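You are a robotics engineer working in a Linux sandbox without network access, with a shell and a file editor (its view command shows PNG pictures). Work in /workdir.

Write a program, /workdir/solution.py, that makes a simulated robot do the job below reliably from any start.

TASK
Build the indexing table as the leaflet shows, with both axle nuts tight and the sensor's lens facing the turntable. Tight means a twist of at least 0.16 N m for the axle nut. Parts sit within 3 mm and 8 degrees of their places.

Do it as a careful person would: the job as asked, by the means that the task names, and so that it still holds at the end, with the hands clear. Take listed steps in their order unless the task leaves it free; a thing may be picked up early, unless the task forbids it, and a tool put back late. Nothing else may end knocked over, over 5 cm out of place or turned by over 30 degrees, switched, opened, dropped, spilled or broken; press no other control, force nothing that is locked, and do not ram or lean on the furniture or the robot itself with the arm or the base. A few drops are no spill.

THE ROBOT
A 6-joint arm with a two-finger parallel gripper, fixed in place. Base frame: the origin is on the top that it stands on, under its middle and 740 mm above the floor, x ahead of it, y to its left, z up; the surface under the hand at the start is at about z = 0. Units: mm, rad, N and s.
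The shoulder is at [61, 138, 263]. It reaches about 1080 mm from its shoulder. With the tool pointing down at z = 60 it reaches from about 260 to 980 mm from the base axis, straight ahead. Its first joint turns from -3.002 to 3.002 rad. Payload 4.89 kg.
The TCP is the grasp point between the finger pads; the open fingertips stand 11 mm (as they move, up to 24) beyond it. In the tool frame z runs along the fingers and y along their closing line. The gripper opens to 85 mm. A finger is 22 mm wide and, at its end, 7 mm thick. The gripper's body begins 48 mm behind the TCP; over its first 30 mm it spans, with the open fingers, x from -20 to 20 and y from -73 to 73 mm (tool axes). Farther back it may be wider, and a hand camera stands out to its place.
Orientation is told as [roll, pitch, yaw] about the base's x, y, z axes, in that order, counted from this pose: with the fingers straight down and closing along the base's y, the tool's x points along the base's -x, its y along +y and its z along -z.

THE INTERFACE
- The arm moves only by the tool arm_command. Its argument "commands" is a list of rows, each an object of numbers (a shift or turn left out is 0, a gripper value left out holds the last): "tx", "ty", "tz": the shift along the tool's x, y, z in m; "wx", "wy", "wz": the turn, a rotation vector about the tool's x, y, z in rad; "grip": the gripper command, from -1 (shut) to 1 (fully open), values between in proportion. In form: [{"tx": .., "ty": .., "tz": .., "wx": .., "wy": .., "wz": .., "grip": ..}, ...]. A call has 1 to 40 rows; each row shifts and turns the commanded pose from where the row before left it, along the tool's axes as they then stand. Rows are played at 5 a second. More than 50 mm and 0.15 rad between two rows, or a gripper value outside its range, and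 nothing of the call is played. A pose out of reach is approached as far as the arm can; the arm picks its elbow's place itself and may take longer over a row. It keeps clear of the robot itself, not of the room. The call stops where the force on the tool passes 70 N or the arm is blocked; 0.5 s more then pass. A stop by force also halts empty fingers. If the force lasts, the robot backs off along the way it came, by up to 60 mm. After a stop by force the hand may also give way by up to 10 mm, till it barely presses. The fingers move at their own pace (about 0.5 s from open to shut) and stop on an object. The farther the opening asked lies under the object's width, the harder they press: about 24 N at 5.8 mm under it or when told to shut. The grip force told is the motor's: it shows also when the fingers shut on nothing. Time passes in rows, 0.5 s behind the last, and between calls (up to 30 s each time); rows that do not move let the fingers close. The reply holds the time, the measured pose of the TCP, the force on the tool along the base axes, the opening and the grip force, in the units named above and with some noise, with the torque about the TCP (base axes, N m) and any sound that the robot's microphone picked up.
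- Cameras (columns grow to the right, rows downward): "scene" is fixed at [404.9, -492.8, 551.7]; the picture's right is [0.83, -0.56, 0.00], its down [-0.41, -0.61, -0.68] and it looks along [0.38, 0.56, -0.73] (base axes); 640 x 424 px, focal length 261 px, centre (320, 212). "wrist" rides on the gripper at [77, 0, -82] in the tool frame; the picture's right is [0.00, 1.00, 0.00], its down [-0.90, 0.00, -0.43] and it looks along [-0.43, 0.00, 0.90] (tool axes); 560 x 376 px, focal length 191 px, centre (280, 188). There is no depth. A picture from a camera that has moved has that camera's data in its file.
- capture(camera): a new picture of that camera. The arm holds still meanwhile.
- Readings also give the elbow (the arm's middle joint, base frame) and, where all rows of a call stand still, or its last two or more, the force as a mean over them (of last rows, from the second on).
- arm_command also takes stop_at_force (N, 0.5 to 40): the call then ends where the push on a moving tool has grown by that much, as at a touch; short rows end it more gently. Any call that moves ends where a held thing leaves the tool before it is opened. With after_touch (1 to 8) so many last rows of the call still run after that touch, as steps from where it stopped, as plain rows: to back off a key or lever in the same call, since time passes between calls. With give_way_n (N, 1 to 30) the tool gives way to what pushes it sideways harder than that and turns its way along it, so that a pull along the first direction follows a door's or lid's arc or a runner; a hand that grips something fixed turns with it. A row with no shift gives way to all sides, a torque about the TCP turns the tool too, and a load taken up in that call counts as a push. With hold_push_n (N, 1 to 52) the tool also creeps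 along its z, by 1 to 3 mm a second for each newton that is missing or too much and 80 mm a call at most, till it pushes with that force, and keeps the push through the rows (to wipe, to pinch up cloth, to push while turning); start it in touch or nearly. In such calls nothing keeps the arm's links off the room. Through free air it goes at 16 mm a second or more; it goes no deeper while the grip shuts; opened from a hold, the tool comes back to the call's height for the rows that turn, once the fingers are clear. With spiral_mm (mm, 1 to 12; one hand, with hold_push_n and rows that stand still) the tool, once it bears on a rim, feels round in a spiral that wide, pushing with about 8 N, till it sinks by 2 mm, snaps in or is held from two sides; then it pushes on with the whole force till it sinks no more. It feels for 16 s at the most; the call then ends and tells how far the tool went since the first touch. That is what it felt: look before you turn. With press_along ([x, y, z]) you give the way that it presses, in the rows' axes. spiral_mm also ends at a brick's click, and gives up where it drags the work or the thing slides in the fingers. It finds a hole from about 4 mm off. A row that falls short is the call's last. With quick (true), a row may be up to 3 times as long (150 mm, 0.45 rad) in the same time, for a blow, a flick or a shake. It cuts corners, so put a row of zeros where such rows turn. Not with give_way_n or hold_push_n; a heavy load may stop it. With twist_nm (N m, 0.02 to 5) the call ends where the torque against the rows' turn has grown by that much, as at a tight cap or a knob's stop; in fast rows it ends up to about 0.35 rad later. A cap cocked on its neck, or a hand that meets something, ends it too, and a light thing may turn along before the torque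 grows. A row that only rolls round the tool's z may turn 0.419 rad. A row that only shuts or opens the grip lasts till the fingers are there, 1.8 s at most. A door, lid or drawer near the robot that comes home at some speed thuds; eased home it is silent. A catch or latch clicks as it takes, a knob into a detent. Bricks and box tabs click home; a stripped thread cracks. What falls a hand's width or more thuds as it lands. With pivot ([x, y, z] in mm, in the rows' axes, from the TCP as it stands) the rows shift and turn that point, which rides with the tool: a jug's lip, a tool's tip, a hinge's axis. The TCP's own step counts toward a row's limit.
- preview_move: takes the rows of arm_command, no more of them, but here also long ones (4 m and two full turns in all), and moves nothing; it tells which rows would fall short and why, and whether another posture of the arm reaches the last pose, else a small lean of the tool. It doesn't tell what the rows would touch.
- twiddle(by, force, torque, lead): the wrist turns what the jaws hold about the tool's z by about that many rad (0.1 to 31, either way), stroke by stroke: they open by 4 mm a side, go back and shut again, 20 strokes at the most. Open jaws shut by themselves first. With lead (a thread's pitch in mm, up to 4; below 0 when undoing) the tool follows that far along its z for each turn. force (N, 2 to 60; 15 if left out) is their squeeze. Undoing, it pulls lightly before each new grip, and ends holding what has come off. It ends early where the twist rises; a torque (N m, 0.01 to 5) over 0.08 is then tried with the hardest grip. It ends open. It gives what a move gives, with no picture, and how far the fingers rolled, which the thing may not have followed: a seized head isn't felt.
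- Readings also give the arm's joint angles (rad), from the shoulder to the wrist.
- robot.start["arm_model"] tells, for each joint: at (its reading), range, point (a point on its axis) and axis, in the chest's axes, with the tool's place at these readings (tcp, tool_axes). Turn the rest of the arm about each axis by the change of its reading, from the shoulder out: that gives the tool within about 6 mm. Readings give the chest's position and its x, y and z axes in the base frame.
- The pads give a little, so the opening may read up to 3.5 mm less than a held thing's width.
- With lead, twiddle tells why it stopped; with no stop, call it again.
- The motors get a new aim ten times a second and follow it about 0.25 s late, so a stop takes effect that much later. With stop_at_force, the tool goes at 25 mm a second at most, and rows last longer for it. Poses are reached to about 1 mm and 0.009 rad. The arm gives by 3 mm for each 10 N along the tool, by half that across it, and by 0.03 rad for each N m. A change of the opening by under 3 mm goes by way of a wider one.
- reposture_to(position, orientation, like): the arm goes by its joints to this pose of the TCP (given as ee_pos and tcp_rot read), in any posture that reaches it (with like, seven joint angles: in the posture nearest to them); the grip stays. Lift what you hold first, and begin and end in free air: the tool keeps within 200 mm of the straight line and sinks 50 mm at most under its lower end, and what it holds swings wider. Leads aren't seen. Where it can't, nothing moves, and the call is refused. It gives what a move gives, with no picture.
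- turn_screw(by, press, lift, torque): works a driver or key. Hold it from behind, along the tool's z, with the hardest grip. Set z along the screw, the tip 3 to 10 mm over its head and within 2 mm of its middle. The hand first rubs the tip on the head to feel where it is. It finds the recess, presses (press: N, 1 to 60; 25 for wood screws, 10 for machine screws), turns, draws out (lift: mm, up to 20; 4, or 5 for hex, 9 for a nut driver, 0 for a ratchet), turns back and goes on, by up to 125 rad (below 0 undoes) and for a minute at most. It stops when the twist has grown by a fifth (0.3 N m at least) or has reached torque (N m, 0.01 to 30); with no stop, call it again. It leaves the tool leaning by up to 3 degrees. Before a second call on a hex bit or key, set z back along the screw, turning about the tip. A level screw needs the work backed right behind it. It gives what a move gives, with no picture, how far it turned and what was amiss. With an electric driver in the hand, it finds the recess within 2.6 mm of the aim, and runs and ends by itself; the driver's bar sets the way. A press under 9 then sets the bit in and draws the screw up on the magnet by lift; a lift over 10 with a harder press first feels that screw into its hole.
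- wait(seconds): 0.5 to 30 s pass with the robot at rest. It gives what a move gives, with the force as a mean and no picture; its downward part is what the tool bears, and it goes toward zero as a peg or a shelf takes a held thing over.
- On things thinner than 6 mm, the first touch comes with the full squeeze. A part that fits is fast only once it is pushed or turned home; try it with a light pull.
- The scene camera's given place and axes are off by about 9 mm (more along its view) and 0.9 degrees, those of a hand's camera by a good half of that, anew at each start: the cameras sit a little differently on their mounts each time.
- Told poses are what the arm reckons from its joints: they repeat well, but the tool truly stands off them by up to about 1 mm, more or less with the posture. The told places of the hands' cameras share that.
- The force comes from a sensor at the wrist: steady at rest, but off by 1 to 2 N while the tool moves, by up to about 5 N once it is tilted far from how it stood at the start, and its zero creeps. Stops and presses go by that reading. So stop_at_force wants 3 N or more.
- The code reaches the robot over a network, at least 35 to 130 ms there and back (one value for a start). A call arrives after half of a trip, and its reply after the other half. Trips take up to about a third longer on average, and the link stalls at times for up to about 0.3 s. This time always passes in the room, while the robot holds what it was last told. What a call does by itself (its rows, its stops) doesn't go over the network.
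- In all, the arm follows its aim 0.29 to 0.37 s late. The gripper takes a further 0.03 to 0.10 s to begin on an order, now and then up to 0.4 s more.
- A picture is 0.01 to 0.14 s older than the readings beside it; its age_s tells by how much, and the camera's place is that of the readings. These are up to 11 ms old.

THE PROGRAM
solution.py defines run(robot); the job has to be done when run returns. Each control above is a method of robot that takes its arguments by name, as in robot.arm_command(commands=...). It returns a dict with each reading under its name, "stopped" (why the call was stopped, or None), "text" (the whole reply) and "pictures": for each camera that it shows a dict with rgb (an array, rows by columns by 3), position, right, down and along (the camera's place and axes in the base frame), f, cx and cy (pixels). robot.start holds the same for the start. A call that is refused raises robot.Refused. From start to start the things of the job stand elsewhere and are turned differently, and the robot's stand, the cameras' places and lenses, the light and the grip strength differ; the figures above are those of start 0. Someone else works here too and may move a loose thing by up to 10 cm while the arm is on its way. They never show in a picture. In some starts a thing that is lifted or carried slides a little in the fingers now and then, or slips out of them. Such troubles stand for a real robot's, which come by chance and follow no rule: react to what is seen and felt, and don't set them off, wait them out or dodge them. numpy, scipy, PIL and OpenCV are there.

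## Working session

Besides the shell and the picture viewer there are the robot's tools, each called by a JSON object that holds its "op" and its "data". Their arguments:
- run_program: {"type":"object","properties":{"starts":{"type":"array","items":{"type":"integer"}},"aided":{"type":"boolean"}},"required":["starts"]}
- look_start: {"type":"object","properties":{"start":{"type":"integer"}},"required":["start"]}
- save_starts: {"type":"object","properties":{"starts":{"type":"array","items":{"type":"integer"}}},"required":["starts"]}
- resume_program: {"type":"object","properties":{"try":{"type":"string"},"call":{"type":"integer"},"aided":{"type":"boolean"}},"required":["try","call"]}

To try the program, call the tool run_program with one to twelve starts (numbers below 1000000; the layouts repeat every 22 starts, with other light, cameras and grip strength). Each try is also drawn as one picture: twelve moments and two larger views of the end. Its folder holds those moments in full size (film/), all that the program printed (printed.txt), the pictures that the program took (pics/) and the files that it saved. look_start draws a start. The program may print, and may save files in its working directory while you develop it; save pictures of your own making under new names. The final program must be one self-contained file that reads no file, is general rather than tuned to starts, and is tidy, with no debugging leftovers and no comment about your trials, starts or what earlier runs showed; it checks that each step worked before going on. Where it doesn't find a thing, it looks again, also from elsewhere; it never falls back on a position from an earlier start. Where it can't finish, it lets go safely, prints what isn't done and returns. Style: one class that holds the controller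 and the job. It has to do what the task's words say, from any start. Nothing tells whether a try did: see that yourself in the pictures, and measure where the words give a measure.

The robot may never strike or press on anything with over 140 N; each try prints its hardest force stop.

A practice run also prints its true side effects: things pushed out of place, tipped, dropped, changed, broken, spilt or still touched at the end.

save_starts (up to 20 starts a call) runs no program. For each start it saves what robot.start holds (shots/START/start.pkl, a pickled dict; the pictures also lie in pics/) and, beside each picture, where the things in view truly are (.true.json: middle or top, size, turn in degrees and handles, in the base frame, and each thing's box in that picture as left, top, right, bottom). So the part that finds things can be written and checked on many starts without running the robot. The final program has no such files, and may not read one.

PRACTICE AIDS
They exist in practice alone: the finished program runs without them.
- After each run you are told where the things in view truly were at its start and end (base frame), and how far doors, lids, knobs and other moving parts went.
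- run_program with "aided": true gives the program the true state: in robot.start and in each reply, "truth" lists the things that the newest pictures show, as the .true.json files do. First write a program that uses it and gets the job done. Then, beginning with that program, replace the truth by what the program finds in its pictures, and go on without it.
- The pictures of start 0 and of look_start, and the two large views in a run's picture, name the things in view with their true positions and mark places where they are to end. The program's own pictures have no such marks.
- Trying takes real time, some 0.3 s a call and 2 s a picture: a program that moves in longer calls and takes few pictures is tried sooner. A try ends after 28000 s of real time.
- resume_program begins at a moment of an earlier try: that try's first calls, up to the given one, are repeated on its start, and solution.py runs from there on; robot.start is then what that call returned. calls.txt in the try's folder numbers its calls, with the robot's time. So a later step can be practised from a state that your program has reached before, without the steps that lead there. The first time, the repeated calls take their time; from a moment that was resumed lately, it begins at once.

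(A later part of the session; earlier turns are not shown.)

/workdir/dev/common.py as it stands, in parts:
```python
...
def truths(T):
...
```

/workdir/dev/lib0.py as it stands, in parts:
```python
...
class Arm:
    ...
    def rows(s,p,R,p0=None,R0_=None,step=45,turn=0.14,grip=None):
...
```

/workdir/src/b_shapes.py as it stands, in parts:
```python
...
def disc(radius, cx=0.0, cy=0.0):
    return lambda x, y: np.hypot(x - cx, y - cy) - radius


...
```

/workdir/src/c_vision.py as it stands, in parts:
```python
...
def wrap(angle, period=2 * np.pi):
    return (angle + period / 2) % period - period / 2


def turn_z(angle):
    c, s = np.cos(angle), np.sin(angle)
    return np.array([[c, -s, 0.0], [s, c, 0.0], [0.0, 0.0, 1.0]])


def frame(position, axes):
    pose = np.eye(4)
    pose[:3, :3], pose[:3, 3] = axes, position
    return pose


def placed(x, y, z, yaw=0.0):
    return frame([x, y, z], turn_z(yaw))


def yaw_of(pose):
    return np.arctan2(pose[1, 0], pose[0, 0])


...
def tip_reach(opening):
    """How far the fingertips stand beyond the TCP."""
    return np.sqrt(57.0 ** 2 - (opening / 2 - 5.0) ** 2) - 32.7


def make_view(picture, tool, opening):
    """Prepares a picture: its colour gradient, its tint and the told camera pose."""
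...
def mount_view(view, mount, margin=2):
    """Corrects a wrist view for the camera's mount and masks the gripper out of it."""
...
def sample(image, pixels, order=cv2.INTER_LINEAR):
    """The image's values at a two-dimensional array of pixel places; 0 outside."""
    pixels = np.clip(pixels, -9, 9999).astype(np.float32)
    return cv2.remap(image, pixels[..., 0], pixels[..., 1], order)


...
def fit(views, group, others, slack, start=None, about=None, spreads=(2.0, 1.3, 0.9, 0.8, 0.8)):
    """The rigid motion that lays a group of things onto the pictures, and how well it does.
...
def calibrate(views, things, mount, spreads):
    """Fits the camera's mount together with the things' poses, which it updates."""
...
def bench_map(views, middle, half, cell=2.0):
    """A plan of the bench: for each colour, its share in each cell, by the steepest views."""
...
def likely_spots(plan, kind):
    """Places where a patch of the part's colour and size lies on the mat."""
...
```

```bash
cd /workdir; cat src/c_vision.py
```

```text
# ------------------------------------------------------------------- geometry

def wrap(angle, period=2 * np.pi):
    return (angle + period / 2) % period - period / 2


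def turn_z(angle):
    c, s = np.cos(angle), np.sin(angle)
    return np.array([[c, -s, 0.0], [s, c, 0.0], [0.0, 0.0, 1.0]])


def frame(position, axes):
    pose = np.eye(4)
    pose[:3, :3], pose[:3, 3] = axes, position
    return pose


def placed(x, y, z, yaw=0.0):
    return frame([x, y, z], turn_z(yaw))


def yaw_of(pose):
    return np.arctan2(pose[1, 0], pose[0, 0])


def motion_about(pivot, step):
    """The rigid motion that turns by step[3:] about the pivot and shifts by step[:3]."""
    axes = Rotation.from_rotvec(step[3:]).as_matrix()
    return frame(pivot + step[:3] - axes @ pivot, axes)


def moved(thing, motion):
    return Record(kind=thing.kind, pose=motion @ thing.pose)


def gap(pose, other):
    return np.hypot(*(pose[:2, 3] - other[:2, 3]))


def apply(pose, points):
    return points @ pose[:3, :3].T + pose[:3, 3]


def unapply(pose, points):
    return (points - pose[:3, 3]) @ pose[:3, :3]


# --------------------------------------------------------------------- vision

FAINT = 2.5  # the gradient below which an edge is lost in the grain


def tip_reach(opening):
    """How far the fingertips stand beyond the TCP."""
    return np.sqrt(57.0 ** 2 - (opening / 2 - 5.0) ** 2) - 32.7


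def make_view(picture, tool, opening):
    """Prepares a picture: its colour gradient, its tint and the told camera pose."""
    rgb = picture["rgb"].astype(np.float32)
    lifted = 80 * (rgb / 110) ** 1.4
    grey = lifted.mean(axis=2, keepdims=True)
    vivid = cv2.GaussianBlur(grey + 2.5 * (lifted - grey), (0, 0), 0.65)
    logs = np.log(cv2.GaussianBlur(rgb, (0, 0), 0.9) + 6)
    axes = Rotation.from_matrix(np.c_[picture["right"], picture["down"], picture["along"]])
    told = frame(picture["position"], axes.as_matrix())
    return Record(told=told, camera=told, tool=tool, opening=opening, f=picture["f"],
                  centre=np.array([picture["cx"], picture["cy"]]) - 0.5,
                  gradient=[cv2.Scharr(vivid, -1, *order) / 32 for order in ((1, 0), (0, 1))],
                  tint=logs[..., [1, 1]] - logs[..., [0, 2]], lit=rgb[..., 1] > 60,
                  clear=np.ones(rgb.shape[:2], np.uint8))


def mount_view(view, mount, margin=2):
    """Corrects a wrist view for the camera's mount and masks the gripper out of it."""
    view.camera = view.told @ mount
    half, tip = view.opening / 2, tip_reach(view.opening)
    finger = [(half, tip), (half + 7, tip), (half + 15, tip - 20), (half + 17, tip - 38), (half, tip - 38)]
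    knuckle = [(half + 3, tip - 37), (half + 31, tip - 44), (half + 31, -75), (7, -75)]
    palm = [(0, -48), (30, -48), (30, -75), (0, -75)]
    view.clear[:] = 1
    for profile, depth in ((finger, 11), (knuckle, 19), (palm, 20)):
        for side in (1, -1):
            corners = np.array([(x, side * y, z) for y, z in profile for x in (-depth, depth)])
            pixels = project(view, apply(view.tool, corners)).round().astype(np.int32)
            cv2.fillConvexPoly(view.clear, cv2.convexHull(pixels), 0)
    view.clear = cv2.erode(view.clear, np.ones((2 * margin + 1,) * 2), borderValue=0)
    return view


def project(view, points):
    q = unapply(view.camera, points)
    return q[..., :2] / np.maximum(q[..., 2:], 1.0) * view.f + view.centre


def sample(image, pixels, order=cv2.INTER_LINEAR):
    """The image's values at a two-dimensional array of pixel places; 0 outside."""
    pixels = np.clip(pixels, -9, 9999).astype(np.float32)
    return cv2.remap(image, pixels[..., 0], pixels[..., 1], order)


def height_of(kind):
    return max(solid.high for solid in MODELS[kind])


def hidden(points, eye, thing):
    """Which of the points the thing hides from the eye."""
    points, eye = unapply(thing.pose, points), unapply(thing.pose, eye)
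    covered = np.zeros(len(points), bool)
    rise = np.clip((height_of(thing.kind) - points[:, 2]) / np.maximum(eye[2] - points[:, 2], 1.0), 0, 1)
    run = rise[:, None] * (eye[:2] - points[:, :2]) / 2
    apart = np.hypot(*(points[:, :2] + run).T) - np.hypot(*run.T)
    if not ((rise > 0) & (apart < PARTS[thing.kind].outer + 14)).any():
        return covered
    for solid in MODELS[thing.kind]:
        under = np.flatnonzero((points[:, 2] < solid.high - solid.bevel - 0.1) & ~covered)
        if solid.high == solid.low or not len(under):
            continue
        p = points[under]
        steps = 4 + int((solid.high - solid.low) / 3)
        z = np.linspace(np.maximum(solid.low, p[:, 2] + 0.1), solid.high - solid.bevel, steps)
        share = (z - p[:, 2]) / np.maximum(eye[2] - p[:, 2], 1.0)
        xy = p[:, :2] + share[..., None] * (eye[:2] - p[:, :2])
        margin = np.minimum(0.08 * (z - p[:, 2]) - 0.05, 1.0)
        covered[under] = (solid.shape(xy[..., 0], xy[..., 1]) < margin).any(axis=0)
    return covered


def visible_edges(view, thing, others=()):
    """Points, tangents and weights of the edges of a thing that the view can see."""
    eye = unapply(thing.pose, view.camera[:3, 3])
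    rows = []
    for index, solid in enumerate(MODELS[thing.kind]):
        if not solid.weight:
            continue
        slope = ((eye[:2] - solid.xy) * solid.normal).sum(axis=1) / max(eye[2] - solid.high, 1.0)
        tangent = np.c_[-solid.normal[:, 1], solid.normal[:, 0], np.zeros(len(slope))]
        near_trust = 0.1 if solid.bevel else 0.6 if solid.high > solid.low else 1.0
        ones = np.ones(len(slope))
        rows.append(np.c_[solid.xy - solid.bevel * solid.normal, solid.high * ones, tangent,
                          solid.weight * np.where(slope > -0.1, near_trust, 1.0), 2 * index * ones]) 
        foot = np.c_[solid.xy, solid.low * ones, tangent, 0.1 * solid.weight * ones, (2 * index + 1) * ones]
        rows.append(foot[slope * (solid.high - solid.low) > 1.5])
    rows = np.vstack(rows)
    points = apply(thing.pose, rows[:, :3])
    keep = sample(view.clear, project(view, points)[None], cv2.INTER_NEAREST)[0] > 0
    for blocker in [thing] + [other for other in others if other is not thing]:
        if keep.any():
            keep[keep] = ~hidden(points[keep], view.camera[:3, 3], blocker)
    return Record(points=points[keep], tangents=rows[keep, 3:6] @ thing.pose[:3, :3].T,
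                  weights=rows[keep, 6], ids=rows[keep, 7].astype(int))


def image_normals(view, points, tangents):
    pixels = project(view, points)
    along = project(view, points + 0.1 * tangents) - pixels
    along /= np.linalg.norm(along, axis=-1, keepdims=True) + 1e-9
    return pixels, along[..., ::-1] * [1, -1]


def match_edges(view, edges, spread):
    """For each edge point: its normal, the distance to the picture's edge and that edge's strength."""
    pixels, normals = image_normals(view, edges.points, edges.tangents)
    steps = np.arange(-2.5 * spread - 0.5, 2.5 * spread + 0.6, 0.25)
    line = pixels[:, None] + steps[:, None] * normals[:, None]
    gx, gy = (sample(g, line, cv2.INTER_CUBIC) for g in view.gradient)
    nx, ny = normals[:, :1, None], normals[:, 1:, None]
    strength = np.linalg.norm(gx * nx + gy * ny, axis=2)
    askew = np.linalg.norm(gx * ny - gy * nx, axis=2)[:, 1:-1]
    left, mid, right = strength[:, :-2], strength[:, 1:-1], strength[:, 2:]
    peaks = (mid >= left) & (mid > right) & (askew < 0.6 * mid)
    merit = peaks * np.sqrt(mid) * np.exp(-0.5 * (steps[1:-1] / spread) ** 2)
    best = np.arange(len(pixels)), merit.argmax(axis=1)
    bend = np.minimum(left[best] - 2 * mid[best] + right[best], -1e-6)
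    shift = np.clip(0.5 * (left[best] - right[best]) / bend, -0.5, 0.5)
    return normals, steps[1:-1][best[1]] + 0.25 * shift, mid[best] * peaks[best]


def edge_equations(view, thing, others, pivot, spread):
    """Linear equations that pull a thing's edges onto the picture's.

    Their unknowns are the thing's shift and turn (base axes, about the
    pivot), then the camera's shift and turn (its own axes).
    """
    edges = visible_edges(view, thing, others)
    if len(edges.points) < 5:
        return None
    normals, miss, strength = match_edges(view, edges, spread)
    q = unapply(view.camera, edges.points)
    pull = np.c_[normals, -(normals * q[:, :2]).sum(axis=1) / q[:, 2]] * view.f / q[:, 2:]
    pull_base = pull @ view.camera[:3, :3].T
    slopes = np.c_[pull_base, np.cross(edges.points - pivot, pull_base),
                   -pull, np.cross(pull, q)]
    clarity = strength ** 2 / (strength ** 2 + FAINT ** 2)
    weights = edges.weights * clarity / (1 + (miss / (0.4 * spread)) ** 2)
    agreement = edges.weights * (strength > FAINT) * (abs(miss) < 0.7)
    return Record(slopes=slopes, miss=miss, weights=weights, seen=edges.weights.sum(),
                  agreed=agreement.sum(), edges=edges, normals=normals)


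def fit(views, group, others, slack, start=None, about=None, spreads=(2.0, 1.3, 0.9, 0.8, 0.8)):
    """The rigid motion that lays a group of things onto the pictures, and how well it does.

    slack tells how far each of the six coordinates may well be off, in the frame `about`.
    """
    result = Record(motion=np.eye(4) if start is None else start, quality=0.0, seen=0.0)
    about = result.motion @ (group[0].pose if about is None else about)
    to_base = np.kron(np.eye(2), about[:3, :3])
    stiffness = 1 / np.maximum(slack, 1e-6) ** 2
    total = np.zeros(6)
    for spread in spreads:
        things = [moved(thing, result.motion) for thing in group]
        found = [edge_equations(view, thing, things + list(others), about[:3, 3], spread)
                 for view in views for thing in things]
        found = [each for each in found if each]
        if not found:
            break
        slopes = np.vstack([each.slopes[:, :6] for each in found]) @ to_base
        weighted = slopes.T * np.concatenate([each.weights for each in found])
        miss = np.concatenate([each.miss for each in found])
        step = np.linalg.solve(weighted @ slopes + np.diag(stiffness), weighted @ miss - stiffness * total)
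        total += step
        result.motion = motion_about(about[:3, 3], to_base @ step) @ result.motion
        result.seen = sum(each.seen for each in found)
        result.quality = sum(each.agreed for each in found) / (result.seen + 3)
    result.pose = result.motion @ group[0].pose
    return result


def search(views, group, others, reach, step, turns=(0.0,)):
    """The level motions, out of a grid, that lay the group on the strongest edges; best first."""
    line = np.arange(-reach, reach + step / 2, step)
    shifts = np.array([(x, y, 0.0) for x in line for y in line])
    pivot = group[0].pose[:3, 3]
    ranking = []
    for turn in turns:
        things = [moved(thing, motion_about(pivot, np.r_[np.zeros(5), turn])) for thing in group]
        score, seen = np.zeros(len(shifts)), 3.0
        for view in views:
            for thing in things:
                edges = visible_edges(view, thing, things + list(others))
                if len(edges.points) < 5:
                    continue
                normals = image_normals(view, edges.points, edges.tangents)[1].astype(np.float32)
                pixels = project(view, edges.points + shifts[:, None])
                gx, gy = (sample(g, pixels) for g in view.gradient)
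                across = np.linalg.norm(gx * normals[:, :1] + gy * normals[:, 1:], axis=2)
                askew = np.linalg.norm(gx * normals[:, 1:] - gy * normals[:, :1], axis=2)
                merit = np.sqrt(np.clip(across - askew, 0, 40)) * sample(view.clear, pixels, cv2.INTER_NEAREST)
                score += merit @ edges.weights
                seen += edges.weights.sum()
        ranking.append((score.max() / seen, np.r_[shifts[score.argmax()], 0, 0, turn]))
    return [motion_about(pivot, step) for _, step in sorted(ranking, key=lambda entry: -entry[0])]


def locate(views, thing, others, reach=6.0, step=1.2, any_turn=False, z_slack=0.0):
    """Finds an upright thing near where it is thought to be."""
    part = PARTS[thing.kind]
    turn_step = min(3 * step / part.outer, 0.15)
    turns = np.arange(0, part.period, turn_step) if any_turn else turn_step * np.arange(-2, 3)
    starts = search(views, [thing], others, reach, step, turns if part.period else (0.0,))
    slack = (9, 9, z_slack, 0, 0, 1 if part.period else 0)
    return max((fit(views, [thing], others, slack, start) for start in starts[:3]), key=lambda f: f.quality)


def calibrate(views, things, mount, spreads):
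    """Fits the camera's mount together with the things' poses, which it updates."""
    for spread in spreads:
        size = 6 + 4 * len(things)
        normal = np.diag(np.r_[[0.01] * 3, [3000.0] * 3, [0.01, 0.01, 0.1, 10.0] * len(things)])
        pull = np.zeros(size)
        for view in views:
            mount_view(view, mount)
            for index, thing in enumerate(things):
                found = gap(thing.pose, view.camera) < 260 and edge_equations(
                    view, thing, things, thing.pose[:3, 3], spread)
                if found:
                    slots = np.r_[6 + 4 * index:10 + 4 * index, 0:6]
                    slopes = np.delete(found.slopes, [3, 4], axis=1)
                    normal[np.ix_(slots, slots)] += slopes.T * found.weights @ slopes
                    pull[slots] += slopes.T * found.weights @ found.miss
        step = np.linalg.solve(normal, pull)
        mount = mount @ motion_about(np.zeros(3), step[:6])
        for thing, own in zip(things, step[6:].reshape(-1, 4)):
            thing.pose = motion_about(thing.pose[:3, 3], np.insert(own, 3, [0, 0])) @ thing.pose
    for view in views:
        mount_view(view, mount)
    return mount


def colour_masks(view):
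    """Sorts the pixels by colour, taking the green mat as the measure of the colour cast."""
    red, blue = view.tint[..., 0], view.tint[..., 1]
    mat = np.array([0.16, 0.13])
    greenish = view.tint[view.lit & (view.clear > 0) & (red > 0.06) & (blue > 0.03)]
    for window in (0.12, 0.06, 0.04):
        near = greenish[np.linalg.norm(greenish - mat, axis=1) < window]
        if len(near) > 500:
            mat = np.median(near, axis=0)
    is_mat = np.hypot(red - mat[0], blue - mat[1]) < 0.085
    red, blue = mat[0] - 0.17 - red, mat[1] - 0.08 - blue
    return {"mat": is_mat,
            "slate": np.hypot(red + 0.04, blue - 0.085) < 0.065,
            "grey": (np.hypot(red, blue) < 0.13) & (blue - red < 0.09) & ~is_mat,
            "red": (red > 0.22) & (blue > -0.4 * red),
            "orange": (red > 0.3) & (blue < -0.4 * red) & (blue > -2.8 * red),
            "yellow": (red > -0.05) & (blue < -0.22) & (blue < -1.8 * red),
            "blue": (blue > 0.18) & (red < -0.1)}


def bench_map(views, middle, half, cell=2.0):
    """A plan of the bench: for each colour, its share in each cell, by the steepest views."""
    line = np.arange(-half, half, cell)
    points = np.dstack([*np.meshgrid(middle[0] + line, middle[1] + line), np.full((len(line),) * 2, 10.0)])
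    shares, total = {}, 1e-9
    for view in views:
        ray = points - view.camera[:3, 3]
        length = np.linalg.norm(ray, axis=2)
        pixels = project(view, points)
        weight = (ray[..., 2] / length) ** 6 * (300 / length) ** 2 * sample(view.clear, pixels, cv2.INTER_NEAREST)
        total = total + weight
        for colour, mask in colour_masks(view).items():
            shares[colour] = shares.get(colour, 0) + weight * sample(mask.astype(np.float32), pixels)
    return Record(corner=points[0, 0, :2], cell=cell, seen=total > 1e-4,
                  shares={colour: (share / total).astype(np.float32) for colour, share in shares.items()})


def ring_mean(plan, colour, radius):
    line = np.arange(-int(radius / plan.cell) - 2, int(radius / plan.cell) + 3) * plan.cell
    ring = (abs(np.hypot(line, line[:, None]) - radius) <= plan.cell).astype(np.float32)
    return cv2.filter2D(plan.shares[colour], -1, ring / ring.sum(), borderType=cv2.BORDER_CONSTANT)


def likely_spots(plan, kind):
    """Places where a patch of the part's colour and size lies on the mat."""
    part = PARTS[kind]
    score = ring_mean(plan, part.colour, part.inner)
    score *= ring_mean(plan, "mat", part.outer) - ring_mean(plan, "mat", part.inner)
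    for _ in range(part.count + 3):
        _, best, _, where = cv2.minMaxLoc(score)
        if best < 0.15:
            return
        yield plan.corner + plan.cell * np.array(where), best
        cv2.circle(score, where, int(part.outer / plan.cell), 0, -1)


def best_views(views, pose, count=2):
    """The views that show a place best: unhidden, near and from above."""
    def merit(view):
        around = pose[:3, 3] + [[0, 0, 10], [20, 0, 10], [-20, 0, 10], [0, 20, 10], [0, -20, 10]]
        ray = view.camera[:3, 3] - pose[:3, 3]
        clear = sample(view.clear, project(view, around)[None], cv2.INTER_NEAREST).mean()
        return clear ** 4 * ray[2] / (ray @ ray)
    return sorted(views, key=merit, reverse=True)[:count]


def detect(views, plan, kinds, known, table_z):
    """The upright parts of these kinds that lie free on the mat, apart from the known things."""
    finds = []
    for kind in kinds:
        for spot, score in likely_spots(plan, kind):
            thing = Record(kind=kind, pose=placed(*spot, table_z))
            if any(gap(thing.pose, other.pose) < PARTS[other.kind].inner + 8 for other in known):
                continue
            reach = 4 + PARTS[kind].outer / 9
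            result = locate(best_views(views, thing.pose), thing, known, reach, reach / 5, True)
            if result.quality > 0.4:
                finds.append((result.quality + 0.3 * score, Record(kind=kind, pose=result.pose)))
    taken = []
    for _, thing in sorted(finds, key=lambda find: -find[0]):
        room = sum(other.kind == thing.kind for other in taken) < PARTS[thing.kind].count
        if room and all(gap(thing.pose, other.pose) > PARTS[thing.kind].inner + PARTS[other.kind].inner
                        for other in taken):
            taken.append(thing)
    return taken


def rough_mount(views, base):
    """A first guess of the camera's shift on its mount, from where the base seems to be in each view."""
    rows, seems, yaws = [], [], []
    for view in views:
        raised = (moved(base, placed(0, 0, z)) for z in (-9, 0, 9))
        result = max((locate([view], thing, [], 21, 2.1, z_slack=20) for thing in raised), key=lambda f: f.quality)
        if result.quality > 0.5:
            rows.append(np.c_[np.eye(3)[:, :2], -view.told[:3, :3]])
            seems.append(result.pose[:3, 3])
            yaws.append(wrap(yaw_of(result.pose) - yaw_of(base.pose)))
    if len(rows) < 4:
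        return None
    rows, seems = np.vstack(rows), np.concatenate(seems)
    trust = np.ones(len(seems))
    for _ in range(8):
        solution = np.linalg.lstsq(rows * trust[:, None], seems * trust, rcond=None)[0]
        trust = 1 / np.hypot(1, (rows @ solution - seems) / 2)
    base.pose = placed(*solution[:2], 0, yaw_of(base.pose) + np.median(yaws))
    return placed(*solution[2:])
```

```bash
cd /workdir; cat dev/common.py dev/lib1.py tmp/t1.py; cat solution.py
```

```text
import pickle,sys,json,time,glob,os
exec(''.join(open(f).read() for f in sorted(glob.glob('/workdir/src/*.py'))))
np.set_printoptions(suppress=True,precision=2,linewidth=190)
NAMES={'indexer base':'base','workpiece nest':'nest','axle nut':'nut','optical sensor':'sensor'}
def truths(T):
    T=T['things'] if isinstance(T,dict) else T
    for t in T:
        if t['name']=='leaflet': continue
        k=NAMES.get(t['name'],t['name']); P=placed(*t['centre'][:2],t['foot_top_z'][0],np.radians(t['yaw']))
        if k=='drive wheel': P=P@placed(-11.4,0,0)
        if k=='sensor': P=P@placed(-2,0,0)
        yield Record(kind=k,pose=P)
import numpy as np, cv2, pickle, time
from scipy.spatial.transform import Rotation as Rot
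R0=np.diag([-1.,1,-1])
def ori(yaw,lean=0): return Rot.from_euler('yz',[lean,yaw]).as_matrix()@R0
O=np.array([60.,0])
def reach_ok(p,yaw,lean):
    R=ori(yaw,lean); W=np.array(p)-242*R[:,2]; d=np.hypot(*(W[:2]-O))
    if d<292: return False
    r=np.sqrt(d*d-130**2)
    return np.hypot(r-100,abs(W[2]-263)+100*abs(np.sin(lean)))<800
def lean_for(p,yaw):
    for l in sorted(range(-20,42,2),key=abs):
        if reach_ok(p,yaw,np.radians(l)): return np.radians(l)
class Arm:
    def __init__(s,robot):
        s.r=robot; s.take(robot.start); s.log=[]; s.sync()
    def sync(s):
        s.cp=s.p.copy(); s.cR=s.R.copy(); q=s.d['joint angles']; y=s.d['tcp_rot'][2]
        s.yaw=y+2*np.pi*round((q[0]-q[6]-y)/2/np.pi); s.lean=s.d['tcp_rot'][1]
    def take(s,d):
        s.d=d; s.p=np.array(d['ee_pos'],float); s.R=Rot.from_euler('xyz',d['tcp_rot']).as_matrix()@R0
        return d
    def go(s,p,yaw=None,lean=None,step=40,grip=None,**kw):
        yaw=s.yaw if yaw is None else yaw; lean=s.lean if lean is None else lean
        a=np.r_[s.cp,s.yaw,s.lean]; b=np.r_[p,yaw,lean]
        n=max(1,int(np.ceil(max(np.linalg.norm((b-a)[:3])/step,np.linalg.norm((b-a)[3:])/0.13))))
        rows=[]
        for i in range(1,n+1):
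            x=a+(b-a)*i/n; R=ori(*x[3:])
            r=dict(zip(('tx','ty','tz','wx','wy','wz'),map(float,(*(s.cR.T@(x[:3]-s.cp)/1000),*Rot.from_matrix(s.cR.T@R).as_rotvec()))))
            if grip is not None: r['grip']=grip/42.5-1
            rows.append(r); s.cp=x[:3]; s.cR=R
        s.yaw=yaw;s.lean=lean
        for i in range(0,len(rows),40):
            d=s.take(s.r.arm_command(commands=rows[i:i+40],**kw))
            if d['stopped']: break
        if d['stopped'] or np.linalg.norm(s.p-p)>3:
            print('go',np.round(b,1),'err',np.round(s.p-p,1),'F',d['contact_force'],d['stopped']); s.sync()
        return d
    def snap(s,name,cam='wrist'):
        s.take(s.r.wait(seconds=1.0))
        d=s.r.capture(camera=cam)
        pic=dict(d['pictures'][cam]); pic.update(name=name,p=s.p.copy(),R=s.R.copy(),truth=d.get('truth'),q=s.d.get('joint angles'),w=s.d.get('grip_width'))
        s.log.append(pic); return pic
    def save(s): pickle.dump(s.log,open('log.pkl','wb'))
exec(open('dev/common.py').read())
for f in ('008_start2','008_start1'):
    L=pickle.load(open(f'runs/{f}/log.pkl','rb'))[:9]; t0=time.time()
    V=[mount_view(make_view(p,frame(p['p'],p['R']),p['w']),np.eye(4),22) for p in L]
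    T=[t for p in L for t in truths(p['truth'])]
    plan=bench_map(V[:3],L[1]['p'],600); base,=detect(V[:3],plan,['base'],[],0); print(base.pose[:3,3],time.time()-t0)
    m=rough_mount(V[3:],base); print(m[:3,3],base.pose[:3,3],time.time()-t0)
    m=calibrate(V,[base],m,(3,2,1.5,1,.8)); print(m[:3,3],Rotation.from_matrix(m[:3,:3]).as_rotvec()*100,base.pose[:3,3],time.time()-t0)
    plan=bench_map(V,L[1]['p'],600); th=detect(V,plan,list(PARTS)[1:],[base],base.pose[2,3])
    m=calibrate(V,[base]+th,m,(1.2,.8,.8)); print(m[:3,3],Rotation.from_matrix(m[:3,:3]).as_rotvec()*100,base.pose[:3,3],time.time()-t0)
    for t in th:
        g=min([x for x in T if x.kind==t.kind],key=lambda x:gap(x.pose,t.pose)); P=PARTS[t.kind].period
        print('  ',t.kind,t.pose[:3,3]-g.pose[:3,3],P and round(np.degrees(wrap(yaw_of(t.pose)-yaw_of(g.pose),P)),1),round(fit(best_views(V,t.pose),[t],[],(9,9,0,0,0,0)).quality,2),[round(s,2) for _,s in likely_spots(plan,t.kind)])
    S=plan.shares; im=sum(S[k][...,None]*np.array(c) for k,c in dict(mat=(0,120,0),slate=(90,90,140),grey=(220,220,220),red=(255,0,0),orange=(255,120,0),yellow=(255,255,0),blue=(0,0,255)).items())
    cv2.imwrite(f'tmp/{f}.png',im[::-1,:,::-1].clip(0,255).astype('uint8'))
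cv2.imwrite('tmp/m.png',np.hstack([cv2.imread(f'tmp/008_start{i}.png') for i in (2,1)]))
import numpy as np, cv2, pickle, time
from scipy.spatial.transform import Rotation as Rot
R0=np.diag([-1.,1,-1])
def ori(yaw,lean=0): return Rot.from_euler('yz',[lean,yaw]).as_matrix()@R0
O=np.array([60.,0])
def reach_ok(p,yaw,lean):
    R=ori(yaw,lean); W=np.array(p)-242*R[:,2]; d=np.hypot(*(W[:2]-O))
    if d<292: return False
    r=np.sqrt(d*d-130**2)
    return np.hypot(r-100,abs(W[2]-263)+100*abs(np.sin(lean)))<800
def lean_for(p,yaw):
    for l in sorted(range(-20,42,2),key=abs):
        if reach_ok(p,yaw,np.radians(l)): return np.radians(l)
class Arm:
    def __init__(s,robot):
        s.r=robot; s.take(robot.start); s.log=[]; s.sync()
    def sync(s):
        s.cp=s.p.copy(); s.cR=s.R.copy(); q=s.d['joint angles']; y=s.d['tcp_rot'][2]
        s.yaw=y+2*np.pi*round((q[0]-q[6]-y)/2/np.pi); s.lean=s.d['tcp_rot'][1]
    def take(s,d):
        s.d=d; s.p=np.array(d['ee_pos'],float); s.R=Rot.from_euler('xyz',d['tcp_rot']).as_matrix()@R0
        return d
    def go(s,p,yaw=None,lean=None,step=40,grip=None,**kw):
        yaw=s.yaw if yaw is None else yaw; lean=s.lean if lean is None else lean
        a=np.r_[s.cp,s.yaw,s.lean]; b=np.r_[p,yaw,lean]
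        n=max(1,int(np.ceil(max(np.linalg.norm((b-a)[:3])/step,np.linalg.norm((b-a)[3:])/0.13))))
        rows=[]
        for i in range(1,n+1):
            x=a+(b-a)*i/n; R=ori(*x[3:])
            r=dict(zip(('tx','ty','tz','wx','wy','wz'),map(float,(*(s.cR.T@(x[:3]-s.cp)/1000),*Rot.from_matrix(s.cR.T@R).as_rotvec()))))
            if grip is not None: r['grip']=grip/42.5-1
            rows.append(r); s.cp=x[:3]; s.cR=R
        s.yaw=yaw;s.lean=lean
        for i in range(0,len(rows),40):
            d=s.take(s.r.arm_command(commands=rows[i:i+40],**kw))
            if d['stopped']: break
        if d['stopped'] or np.linalg.norm(s.p-p)>3:
            print('go',np.round(b,1),'err',np.round(s.p-p,1),'F',d['contact_force'],d['stopped']); s.sync()
        return d
    def snap(s,name,cam='wrist'):
        s.take(s.r.wait(seconds=1.0))
        d=s.r.capture(camera=cam)
        pic=dict(d['pictures'][cam]); pic.update(name=name,p=s.p.copy(),R=s.R.copy(),truth=d.get('truth'),q=s.d.get('joint angles'),w=s.d.get('grip_width'))
        s.log.append(pic); return pic
    def save(s): pickle.dump(s.log,open('log.pkl','wb'))
def run(robot):
    a=Arm(robot)
    T=robot.start['truth']; T=T['things'] if isinstance(T,dict) else T
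    B=[t for t in T if t['name']=='indexer base'][0]; c=np.array(B['centre'][:2]); b=np.arctan2(*(c-O)[::-1]); u=(c-O)/np.hypot(*(c-O))
    a.go(a.p+[0,0,40])
    for d in (330,560,780):
        a.go([*(O+u*d),270],b,0); a.snap('survey')
    for yaw,z,lean in ((-2.4,200,0),(-1.2,130,0.3),(0,130,0),(0,200,0.4),(1.2,130,0),(2.2,150,0.3)):
        a.go([*c,z],b+yaw,lean); a.snap('indexer base')
    ax=np.array([np.cos(np.radians(B['yaw'])),np.sin(np.radians(B['yaw']))])
    for x in (-115,-10,90):
        for yaw,lean in ((-1.57,0),(1.57,0.5),(0,0)):
            a.go([*(c+ax*x),110],b+yaw,lean); a.snap('indexer base')
    seen=set()
    for t in T:
        if t['name'] in ('indexer base','leaflet') or t['name'] in seen: continue
        seen.add(t['name'])
        c=np.array(t['centre'][:2]); b=np.arctan2(*(c-O)[::-1]); z=max(t['foot_top_z'][1]+18,45)
        near=np.hypot(*(c-O))<300
        for yaw,extra in (((-0.6,0),(0,0.3),(0,0),(0.6,0)) if near else ((-2.2,0),(-0.7,0.5),(0.5,0),(2.0,0))):
            lean=lean_for([*c,z],b+yaw); l2=lean_for([*c,130],b+yaw)
            if lean is None or l2 is None: continue
            if extra and reach_ok([*c,130],b+yaw,lean+extra): lean=l2=lean+extra
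            a.go([*c,130],b+yaw,l2); a.go([*c,z],b+yaw,lean,stop_at_force=8); a.snap(t['name']); a.go([*c,130],b+yaw,l2)
    a.save()
```

View /workdir/start0/pics/000_scene.png

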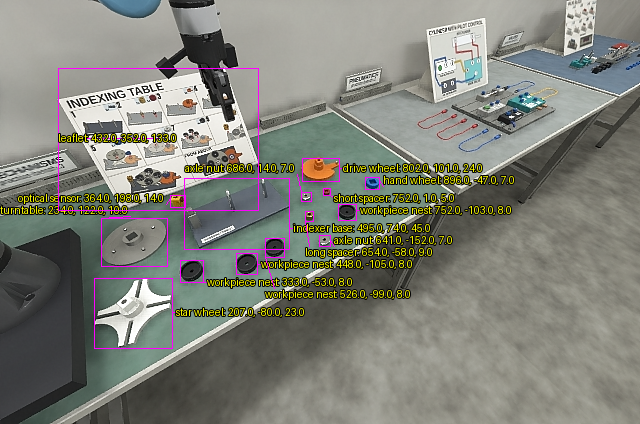

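```bash
cd /workdir; cat dev/mont.py; python dev/mont.py runs/008_start1/log.pkl "[0,1,2,3,4,5]" 3 1 "(0,0,560,376)"; cat > tmp/t2.py <<'E'
exec(open('dev/common.py').read())
L=pickle.load(open(f'runs/008_start1/log.pkl','rb'))[:9]
V=[mount_view(make_view(p,frame(p['p'],p['R']),p['w']),np.eye(4),22) for p in L]
T=[t for p in L for t in truths(p['truth'])]
b=[t for t in T if t.kind=='base'][0]; print(b.pose[:3,3],yaw_of(b.pose))
plan=bench_map(V[:3],L[1]['p'],600)
print(list(likely_spots(plan,'base')))
S=plan.shares; im=sum(S[k][...,None]*np.array(c) for k,c in dict(mat=(0,120,0),slate=(90,90,140),grey=(220,220,220),red=(255,0,0),orange=(255,120,0),yellow=(255,255,0),blue=(0,0,255)).items())
cv2.imwrite(f'tmp/a.png',im[::-1,:,::-1].clip(0,255).astype('uint8'))
E
python tmp/t2.py
```

```text
import sys,pickle,numpy as np,cv2
L=pickle.load(open(sys.argv[1],'rb')); idx=eval(sys.argv[2]); cols=int(sys.argv[3]); k=float(sys.argv[4])
crop=eval(sys.argv[5]) if len(sys.argv)>5 else None
ims=[]
for i in idx:
    im=L[i]['rgb']
    if crop: im=im[crop[1]:crop[3],crop[0]:crop[2]]
    im=cv2.resize(np.ascontiguousarray(im),None,fx=k,fy=k,interpolation=cv2.INTER_CUBIC)
    cv2.putText(im,f"{i} {L[i].get('name','')}",(4,16),0,0.55,(255,0,255),1); ims.append(im)
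while len(ims)%cols: ims.append(ims[0]*0)
cv2.imwrite('/workdir/tmp/m.png',np.vstack([np.hstack(ims[i:i+cols]) for i in range(0,len(ims),cols)])[:,:,::-1])
[105. 480.   0.] 1.5707963267948966
[(array([101.6, 469.7]), 0.9499039649963379)]
```

View /workdir/tmp/m.png

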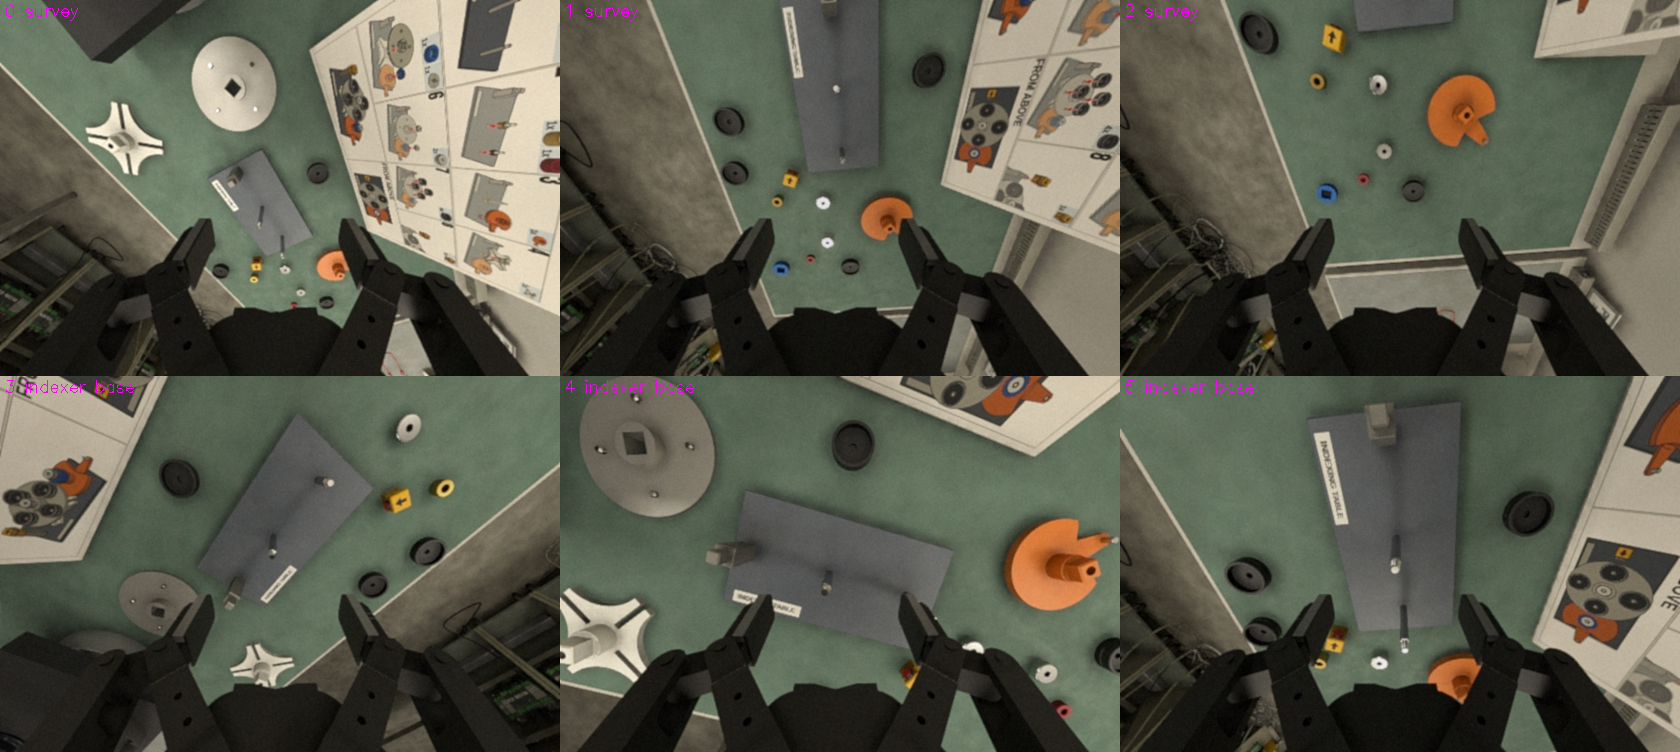

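```bash
cd /workdir; cat > tmp/t3.py <<'E'
exec(open('dev/common.py').read())
for s in range(28):
    S=pickle.load(open(f'shots/{s}/start.pkl','rb'))
    if s==0: print(S.keys()); print(S['arm_model'])
    tool=frame(S['ee_pos'],Rotation.from_euler('xyz',S['tcp_rot']).as_matrix()@np.diag([-1.,1,-1]))
    V=[make_view(S['pictures']['scene'],tool,85),mount_view(make_view(S['pictures']['wrist'],tool,85),np.eye(4),22)]
    O=np.array([60.,0])
    plan=bench_map(V,O,1000,10)
    T=[]
    for f in glob.glob(f'shots/{s}/**/*.true.json',recursive=True): T+=list(truths(json.load(open(f))))
    b=[t for t in T if t.kind=='base']
    strip=np.array([(d,y,0) for d in range(200,900,20) for y in range(-150,151,30)])
    B=np.arange(-2.8,2.8,0.05)
    sc=np.array([sample(plan.shares['mat']+plan.shares['slate'],((strip@turn_z(a).T)[None,:,:2]+O-plan.corner)/plan.cell).mean()*sample(plan.shares['mat'],((strip@turn_z(a).T)[None,:,:2]+O-plan.corner)/plan.cell).mean()**.5 for a in B])
    J=S['arm_model']['joints'] if 'joints' in S['arm_model'] else None
    se=[round(np.hypot(*(t.pose[:2,3]-O))) for t in T if t.kind=='sensor'][:1]
    print(s,round(B[sc.argmax()],2),round(sc.max(),2),b and round(np.arctan2(*(b[0].pose[:2,3]-O)[::-1]),2),'tcp',round(np.arctan2(*(tool[:2,3]-O)[::-1]),2),round(np.hypot(*(tool[:2,3]-O))),S['chest position'],J and J[0]['point'],se)
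E
python tmp/t3.py
```

```text
dict_keys(['stopped', 'text', 'time_s', 'ee_pos', 'tcp_rot', 'contact_force', 'moment', 'grip_width', 'grasp_force', 'joint angles', 'elbow', 'chest position', 'chest axes', 'pictures', 'arm_model'])
{'at': [-0.00925, 0.07086, 0.0, 1.95459, 2.02528, 1.57149, -0.00698], 'range': [[-2.96706, 2.96706], [-1.65806, 1.95477], [0.0, 0.0], [0.03491, 2.86234], [-1.15192, 4.76475], [-2.96706, 2.96706], [-3.05433, 3.05433]], 'point': [[60.0, 0.0, 0.0], [61.3, 138.0, 0.0], [61.3, 138.0, 0.0], [90.1, 6.7, 424.0], [442.3, 3.5, 251.8], [443.5, 130.5, 251.8], [543.4, 129.5, 151.8]], 'axis': [[0.0, 0.0, 1.0], [0.0092, 1.0, 0.0], [0.0, 0.0, 0.0], [0.0092, 1.0, 0.0], [-0.0092, -1.0, 0.0], [-1.0, 0.0092, 0.0002], [-0.0002, -0.0007, -1.0]], 'slides': [False, False, False, False, False, False, False], 'tcp': [543.4, 129.4, 9.8], 'tool_axes': [[-1.0, 0.0021, 0.0002], [0.0021, 1.0, -0.0007], [-0.0002, -0.0007, -1.0]]}
0 -0.1 0.72 0.17 tcp 0.26 501 [0.2, -0.0, 263.0] None [362]
1 1.55 0.69 1.48 tcp 2.22 508 [-0.1, -0.1, 262.9] None [635]
2 1.3 0.71 1.28 tcp 1.29 436 [-0.1, -0.1, 262.8] None [511]
3 1.25 0.71 1.31 tcp 1.49 572 [-0.1, 0.1, 263.1] None [548]
4 1.25 0.7 1.26 tcp 1.01 397 [0.0, 0.1, 262.9] None [447]
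5 1.55 0.67 1.49 tcp 1.97 475 [-0.1, -0.1, 262.9] None [746]
6 1.55 0.72 1.51 tcp 1.91 587 [0.1, -0.1, 263.0] None [457]
7 -0.0 0.68 0.22 tcp -0.29 478 [0.1, -0.0, 263.1] None [621]
8 1.25 0.69 1.28 tcp 2.09 414 [0.0, 0.2, 263.1] None [388]
9 1.3 0.7 1.3 tcp 1.21 531 [-0.0, 0.0, 263.1] None [508]
10 -0.3 0.69 -0.3 tcp -0.17 498 [-0.0, 0.0, 263.2] None [642]
11 1.25 0.65 1.34 tcp 1.88 466 [-0.0, -0.1, 263.0] None [521]
12 -0.0 0.71 0.22 tcp 0.88 395 [0.1, -0.0, 263.1] None [421]
13 -0.0 0.73 0.11 tcp -0.12 374 [-0.2, 0.0, 263.0] None [431]
14 -0.15 0.73 -0.01 tcp 0.57 446 [0.1, -0.1, 263.0] None [601]
15 1.35 0.72 1.29 tcp 2.04 411 [0.0, -0.1, 263.2] None [384]
16 1.3 0.7 1.3 tcp 1.1 532 [0.0, -0.0, 262.9] None [359]
17 1.55 0.67 1.51 tcp 2.0 666 [0.0, -0.1, 262.9] None [419]
18 0.1 0.69 0.18 tcp 0.46 379 [-0.0, 0.2, 263.2] None [577]
19 1.35 0.7 1.47 tcp 0.59 462 [0.2, -0.1, 262.9] None [534]
20 -0.05 0.79 0.05 tcp 0.06 528 [0.0, 0.0, 263.0] None [614]
21 -0.0 0.78 0.15 tcp 0.49 535 [0.1, -0.1, 263.0] None [619]
22 -0.05 0.71 0.17 tcp -0.59 564 [0.2, 0.1, 263.2] None [362]
23 1.45 0.69 1.48 tcp 2.15 524 [-0.1, -0.1, 263.1] None [635]
24 1.3 0.71 1.28 tcp 1.01 439 [-0.1, 0.0, 262.9] None [511]
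25 1.25 0.71 1.31 tcp 1.54 527 [0.1, -0.2, 263.2] None [548]
26 1.3 0.7 1.26 tcp 2.05 412 [0.0, -0.1, 263.0] None [447]
27 1.55 0.67 1.49 tcp 1.45 523 [-0.2, 0.0, 262.9] None [746]
```

```bash
cd /workdir; python - <<'E'
s=open('src/c_vision.py').read()
s=s.replace('''                          solid.weight * np.where(slope > -0.1, near_trust, 1.0), 2 * index * ones]) 
        foot = np.c_[solid.xy, solid.low * ones, tangent, 0.1 * solid.weight * ones, (2 * index + 1) * ones]''','''                          solid.weight * np.where(slope > -0.1, near_trust, 1.0)])
        foot = np.c_[solid.xy, solid.low * ones, tangent, 0.1 * solid.weight * ones]''')
s=s.replace("for index, solid in enumerate(MODELS[thing.kind]):","for solid in MODELS[thing.kind]:")
s=s.replace('''                  weights=rows[keep, 6], ids=rows[keep, 7].astype(int))''','''                  weights=rows[keep, 6])''')
s=s.replace('''seen=edges.weights.sum(),
                  agreed=agreement.sum(), edges=edges, normals=normals)''','''seen=edges.weights.sum(), agreed=agreement.sum())''')
s=s.replace('''def rough_mount(''','''def read_plan(plan, layer, points):
    return sample(layer, (points[..., :2] - plan.corner) / plan.cell)


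def rough_base(plan):
    """The base as the slate patch shows it; it may still be the wrong way round."""
    for spot, _ in likely_spots(plan, "base"):
        cells = plan.corner + plan.cell * np.argwhere(plan.shares["slate"] > 0.5)[:, ::-1]
        for _ in range(3):
            patch = cells[np.linalg.norm(cells - spot, axis=1) < 150]
            spot = patch.mean(axis=0)
        length = np.linalg.eigh(np.cov(patch.T))[1][:, 1]
        return Record(kind="base", pose=placed(*spot, 0, np.arctan2(length[1], length[0])))
    return None


def rough_mount(''')
open('src/c_vision.py','w').write(s)
E
cat > src/d_planning.py <<'E'


# -------------------------------------------------------- reach and clearance

DOWN = np.diag([-1.0, 1.0, -1.0])
SHOULDER = np.array([60.0, 0.0, 263.0])  # on the first joint's axis
UPPER_ARM, FOREARM, SIDE_OFFSET, WRIST_LINK, HAND = 425.0, 392.0, 134.0, 100.0, 242.0
ROBOT_STAND = [Record(shape=box(151, 130), low=67, high=101), Record(shape=disc(112), low=0, high=260)]


def tool_pose(position, yaw, lean=0.0, roll=0.0):
    return frame(position, Rotation.from_euler("xyz", [roll, lean, yaw]).as_matrix() @ DOWN)


def raised(pose, height):
    return placed(0, 0, height) @ pose


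def polar(point):
    """Bearing and distance from the first joint."""
    x, y = point[:2] - SHOULDER[:2]
    return np.arctan2(y, x), np.hypot(x, y)


def from_polar(bearing, distance, height):
    return np.r_[SHOULDER[:2] + distance * turn_z(bearing)[:2, 0], height]


def posture(pose):
    """How the arm stands at a tool pose: its heading, its last joint's roll, and whether it gets there."""
    wrist = pose[:3, 3] - HAND * pose[:3, 2]
    bearing, distance = polar(wrist)
    heading = bearing - np.arcsin(min(SIDE_OFFSET / distance, 1.0))
    ahead, left, _ = turn_z(heading).T
    link = np.cross(pose[:3, 2], left)
    link /= np.linalg.norm(link)
    joint = wrist - WRIST_LINK * link - SHOULDER
    span = np.hypot(joint @ ahead, joint[2])
    fold = np.arccos(np.clip((UPPER_ARM ** 2 + span ** 2 - FOREARM ** 2) / (2 * UPPER_ARM * span), -1, 1))
    upper_lean = np.arctan2(joint @ ahead, joint[2]) - fold
    return Record(heading=heading, roll=np.arctan2(link @ pose[:3, 1], -link @ pose[:3, 0]),
                  reached=distance > 300 and span < 803 and upper_lean > -0.15)


def reachable(pose):
    arm = posture(pose)
    return arm.reached and abs(arm.roll) < 2.75


def coordinates(pose):
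    """Bearing, distance, height, yaw, lean and roll; the yaw is unwound like the last joint."""
    roll, lean, yaw = Rotation.from_matrix(pose[:3, :3] @ DOWN).as_euler("xyz")
    heading = posture(pose).heading
    return np.r_[polar(pose[:3, 3]), pose[2, 3], heading + wrap(yaw - heading), lean, roll]


def within_reach(values):
    """The pose with these coordinates, shifted out or in as far as the arm needs."""
    bearing, distance, height, *angles = values
    for shift in np.arange(0, 300, 4) * (1 if distance < 600 else -1):
        pose = tool_pose(from_polar(bearing, distance + shift, height), *angles)
        if posture(pose).reached:
            return pose
    raise RuntimeError("a pose is out of reach")


def sweep(start, end):
    """Poses on the way between two sets of coordinates, round the robot's body."""
    change = end - start
    length = np.linalg.norm(change[:3] * [max(start[1], end[1]), 1, 1])
    count = int(np.ceil(max(length / 36, np.linalg.norm(change[3:]) / 0.12)))
    return [within_reach(start + change * (index + 1) / count) for index in range(count)]


def grasp_pose(kind, pose, yaw, lean):
    """The tool pose that grips a part with the fingers' lowest corner just past its axis."""
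    part, side = PARTS[kind], 1 if lean >= 0 else -1
    past = side * max(11 - 18 * abs(lean), 4.5)
    corner = pose[:3, 3] + turn_z(yaw) @ [past, 0, part.grip_low]
    return tool_pose(corner, yaw, lean) @ placed(side * 11, 0, -tip_reach(part.width))


def hand_balls(opening):
    """The gripper and its camera as balls: x, y, z in the tool frame and radius."""
    half, tip = opening / 2, tip_reach(opening)
    limb = [(8, half + 3.5, tip - 3.5, 3.5), (7, half + 8, tip - 18, 7), (7, half + 10, tip - 34, 8),
            (11, half + 21, tip - 50, 10), (11, half + 21, tip - 75, 10)]
    balls = [(across * x, side * y, z, radius) for x, y, z, radius in limb
             for across in (-1, 0, 1) for side in (-1, 1)]
    balls += [(0, 0, z, 45) for z in range(-110, -280, -40)]
    return np.array(balls + [(80, 0, -92, 32), (45, 0, -110, 25)])


def distance_to(points, solids):
    return np.min([np.maximum(solid.shape(points[..., 0], points[..., 1]),
                              np.maximum(solid.low - points[..., 2], points[..., 2] - solid.high))
                   for solid in solids], axis=0)


def mat_room(plan, middle):
    """For each cell of the plan, how far inside the mat's border it lies (negative outside)."""
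    mat = cv2.morphologyEx((plan.shares["mat"] > 0.5).astype(np.uint8), cv2.MORPH_OPEN, np.ones((7, 7)))
    outline = max(cv2.findContours(mat, cv2.RETR_EXTERNAL, cv2.CHAIN_APPROX_SIMPLE)[0], key=cv2.contourArea)
    inside = cv2.drawContours(np.zeros_like(mat), [outline], -1, 1, -1)
    return plan.cell * (cv2.distanceTransform(inside, cv2.DIST_L2, 5) - cv2.distanceTransform(1 - inside, cv2.DIST_L2, 5))
E
cat > tmp/t1.py <<'E'
exec(open('dev/common.py').read())
for f in ('008_start2','008_start1'):
    L=pickle.load(open(f'runs/{f}/log.pkl','rb')); t0=time.time()
    print(np.array([[posture(frame(p['p'],p['R'])).heading-p['q'][0],posture(frame(p['p'],p['R'])).roll-p['q'][6]] for p in L]).T*100)
    L=L[:9]
    V=[mount_view(make_view(p,frame(p['p'],p['R']),p['w']),np.eye(4),22) for p in L]
    T=[t for p in L for t in truths(p['truth'])]
    plan=bench_map(V[:3],L[1]['p'],600); base=rough_base(plan); print(base.pose[:3,3],yaw_of(base.pose),time.time()-t0)
    m=rough_mount(V[3:],base); print(m[:3,3],base.pose[:3,3],time.time()-t0)
    m=calibrate(V,[base],m,(3,2,1.5)); print(m[:3,3],Rotation.from_matrix(m[:3,:3]).as_rotvec()*100,base.pose[:3,3],time.time()-t0)
    print([fit(V,[Record(kind='base',pose=base.pose@placed(0,0,0,a))],[],(2,2,0,0,0,.02)).quality for a in (0,np.pi)])
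E
python tmp/t1.py
```

```text
[[ 0.13 -0.04  0.01 -0.06 -0.02  0.05 -0.03  0.11 -0.02 -0.02 -0.09 -0.05 -0.07  0.13  0.02 -0.01 -0.   -0.02 -0.04  0.06 -0.07 -0.05  0.09 -0.03  0.03  0.1  -0.02 -0.08  0.05 -0.06  0.06
  -0.05  0.01  0.12  0.05  0.15 -0.06  0.07 -0.   -0.02 -0.11 -0.1   0.03  0.05 -0.03 -0.09 -0.04  0.04 -0.04  0.02  0.11  0.11 -0.06  0.06]
 [ 0.13  0.06  0.01  0.04 -0.1   0.05 -0.   -0.09 -0.05 -0.02 -0.25 -0.05  0.13 -0.01 -0.08 -0.01  0.03  0.08  0.16  0.06  0.13 -0.07  0.09  0.02  0.03  0.1   0.08 -0.08  0.05  0.02  0.06
   0.01 -0.09 -0.08 -0.08 -0.05 -0.02 -0.08 -0.    0.11  0.09 -0.11  0.03 -0.15  0.07  0.01 -0.04  0.12 -0.04  0.01 -0.09 -0.19 -0.06  0.04]]
[198.33 477.21   0.  ] 1.5163506711400518 0.4596893787384033
[-1.51  5.27  4.76] [205.23 479.71   0.  ] 2.0871682167053223
[-1.5   3.2   5.54] [-0.78 -0.1  -0.07] [205.21 480.02  -0.65] 2.175436496734619
[np.float64(0.9224456938888853), np.float64(0.5501240922878943)]
[[-0.02 -0.03  0.01  0.03  0.13  0.06  0.05 -0.04  0.04  0.01  0.08 -0.08 -0.06  0.06  0.05 -0.09 -0.08  0.11 -0.05  0.06  0.    0.    0.03  0.02  0.04  0.03 -0.12  0.11  0.07 -0.11 -0.04
  -0.09 -0.07 -0.07 -0.14  0.12  0.06 -0.    0.13 -0.03  0.04 -0.03  0.06  0.02  0.03 -0.08 -0.1   0.11 -0.1  -0.02 -0.   -0.06 -0.02 -0.09]
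 [-0.02 -0.03  0.01  0.03  0.08  0.16 -0.   -0.04 -0.18 -0.09 -0.09 -0.18 -0.06 -0.11  0.05  0.01  0.14  0.01 -0.06  0.06  0.   -0.02  0.03  0.13  0.04  0.01  0.08  0.11  0.07 -0.13 -0.04
  -0.08 -0.07  0.14 -0.12  0.02  0.04  0.16  0.03 -0.03  0.04 -0.05  0.06 -0.05  0.23 -0.08  0.1  -0.04  0.1  -0.14 -0.    0.08 -0.22 -0.01]]
[105.84 482.9    0.  ] 1.4767509796194516 0.399899959564209
[  3.71   3.84 -14.  ] [104.73 479.77   0.  ] 2.066739082336426
[  1.04   0.72 -13.52] [-0.99  0.94 -0.09] [105.   479.48  -1.45] 2.1516001224517822
[np.float64(0.861283537680193), np.float64(0.4577502860232088)]
```

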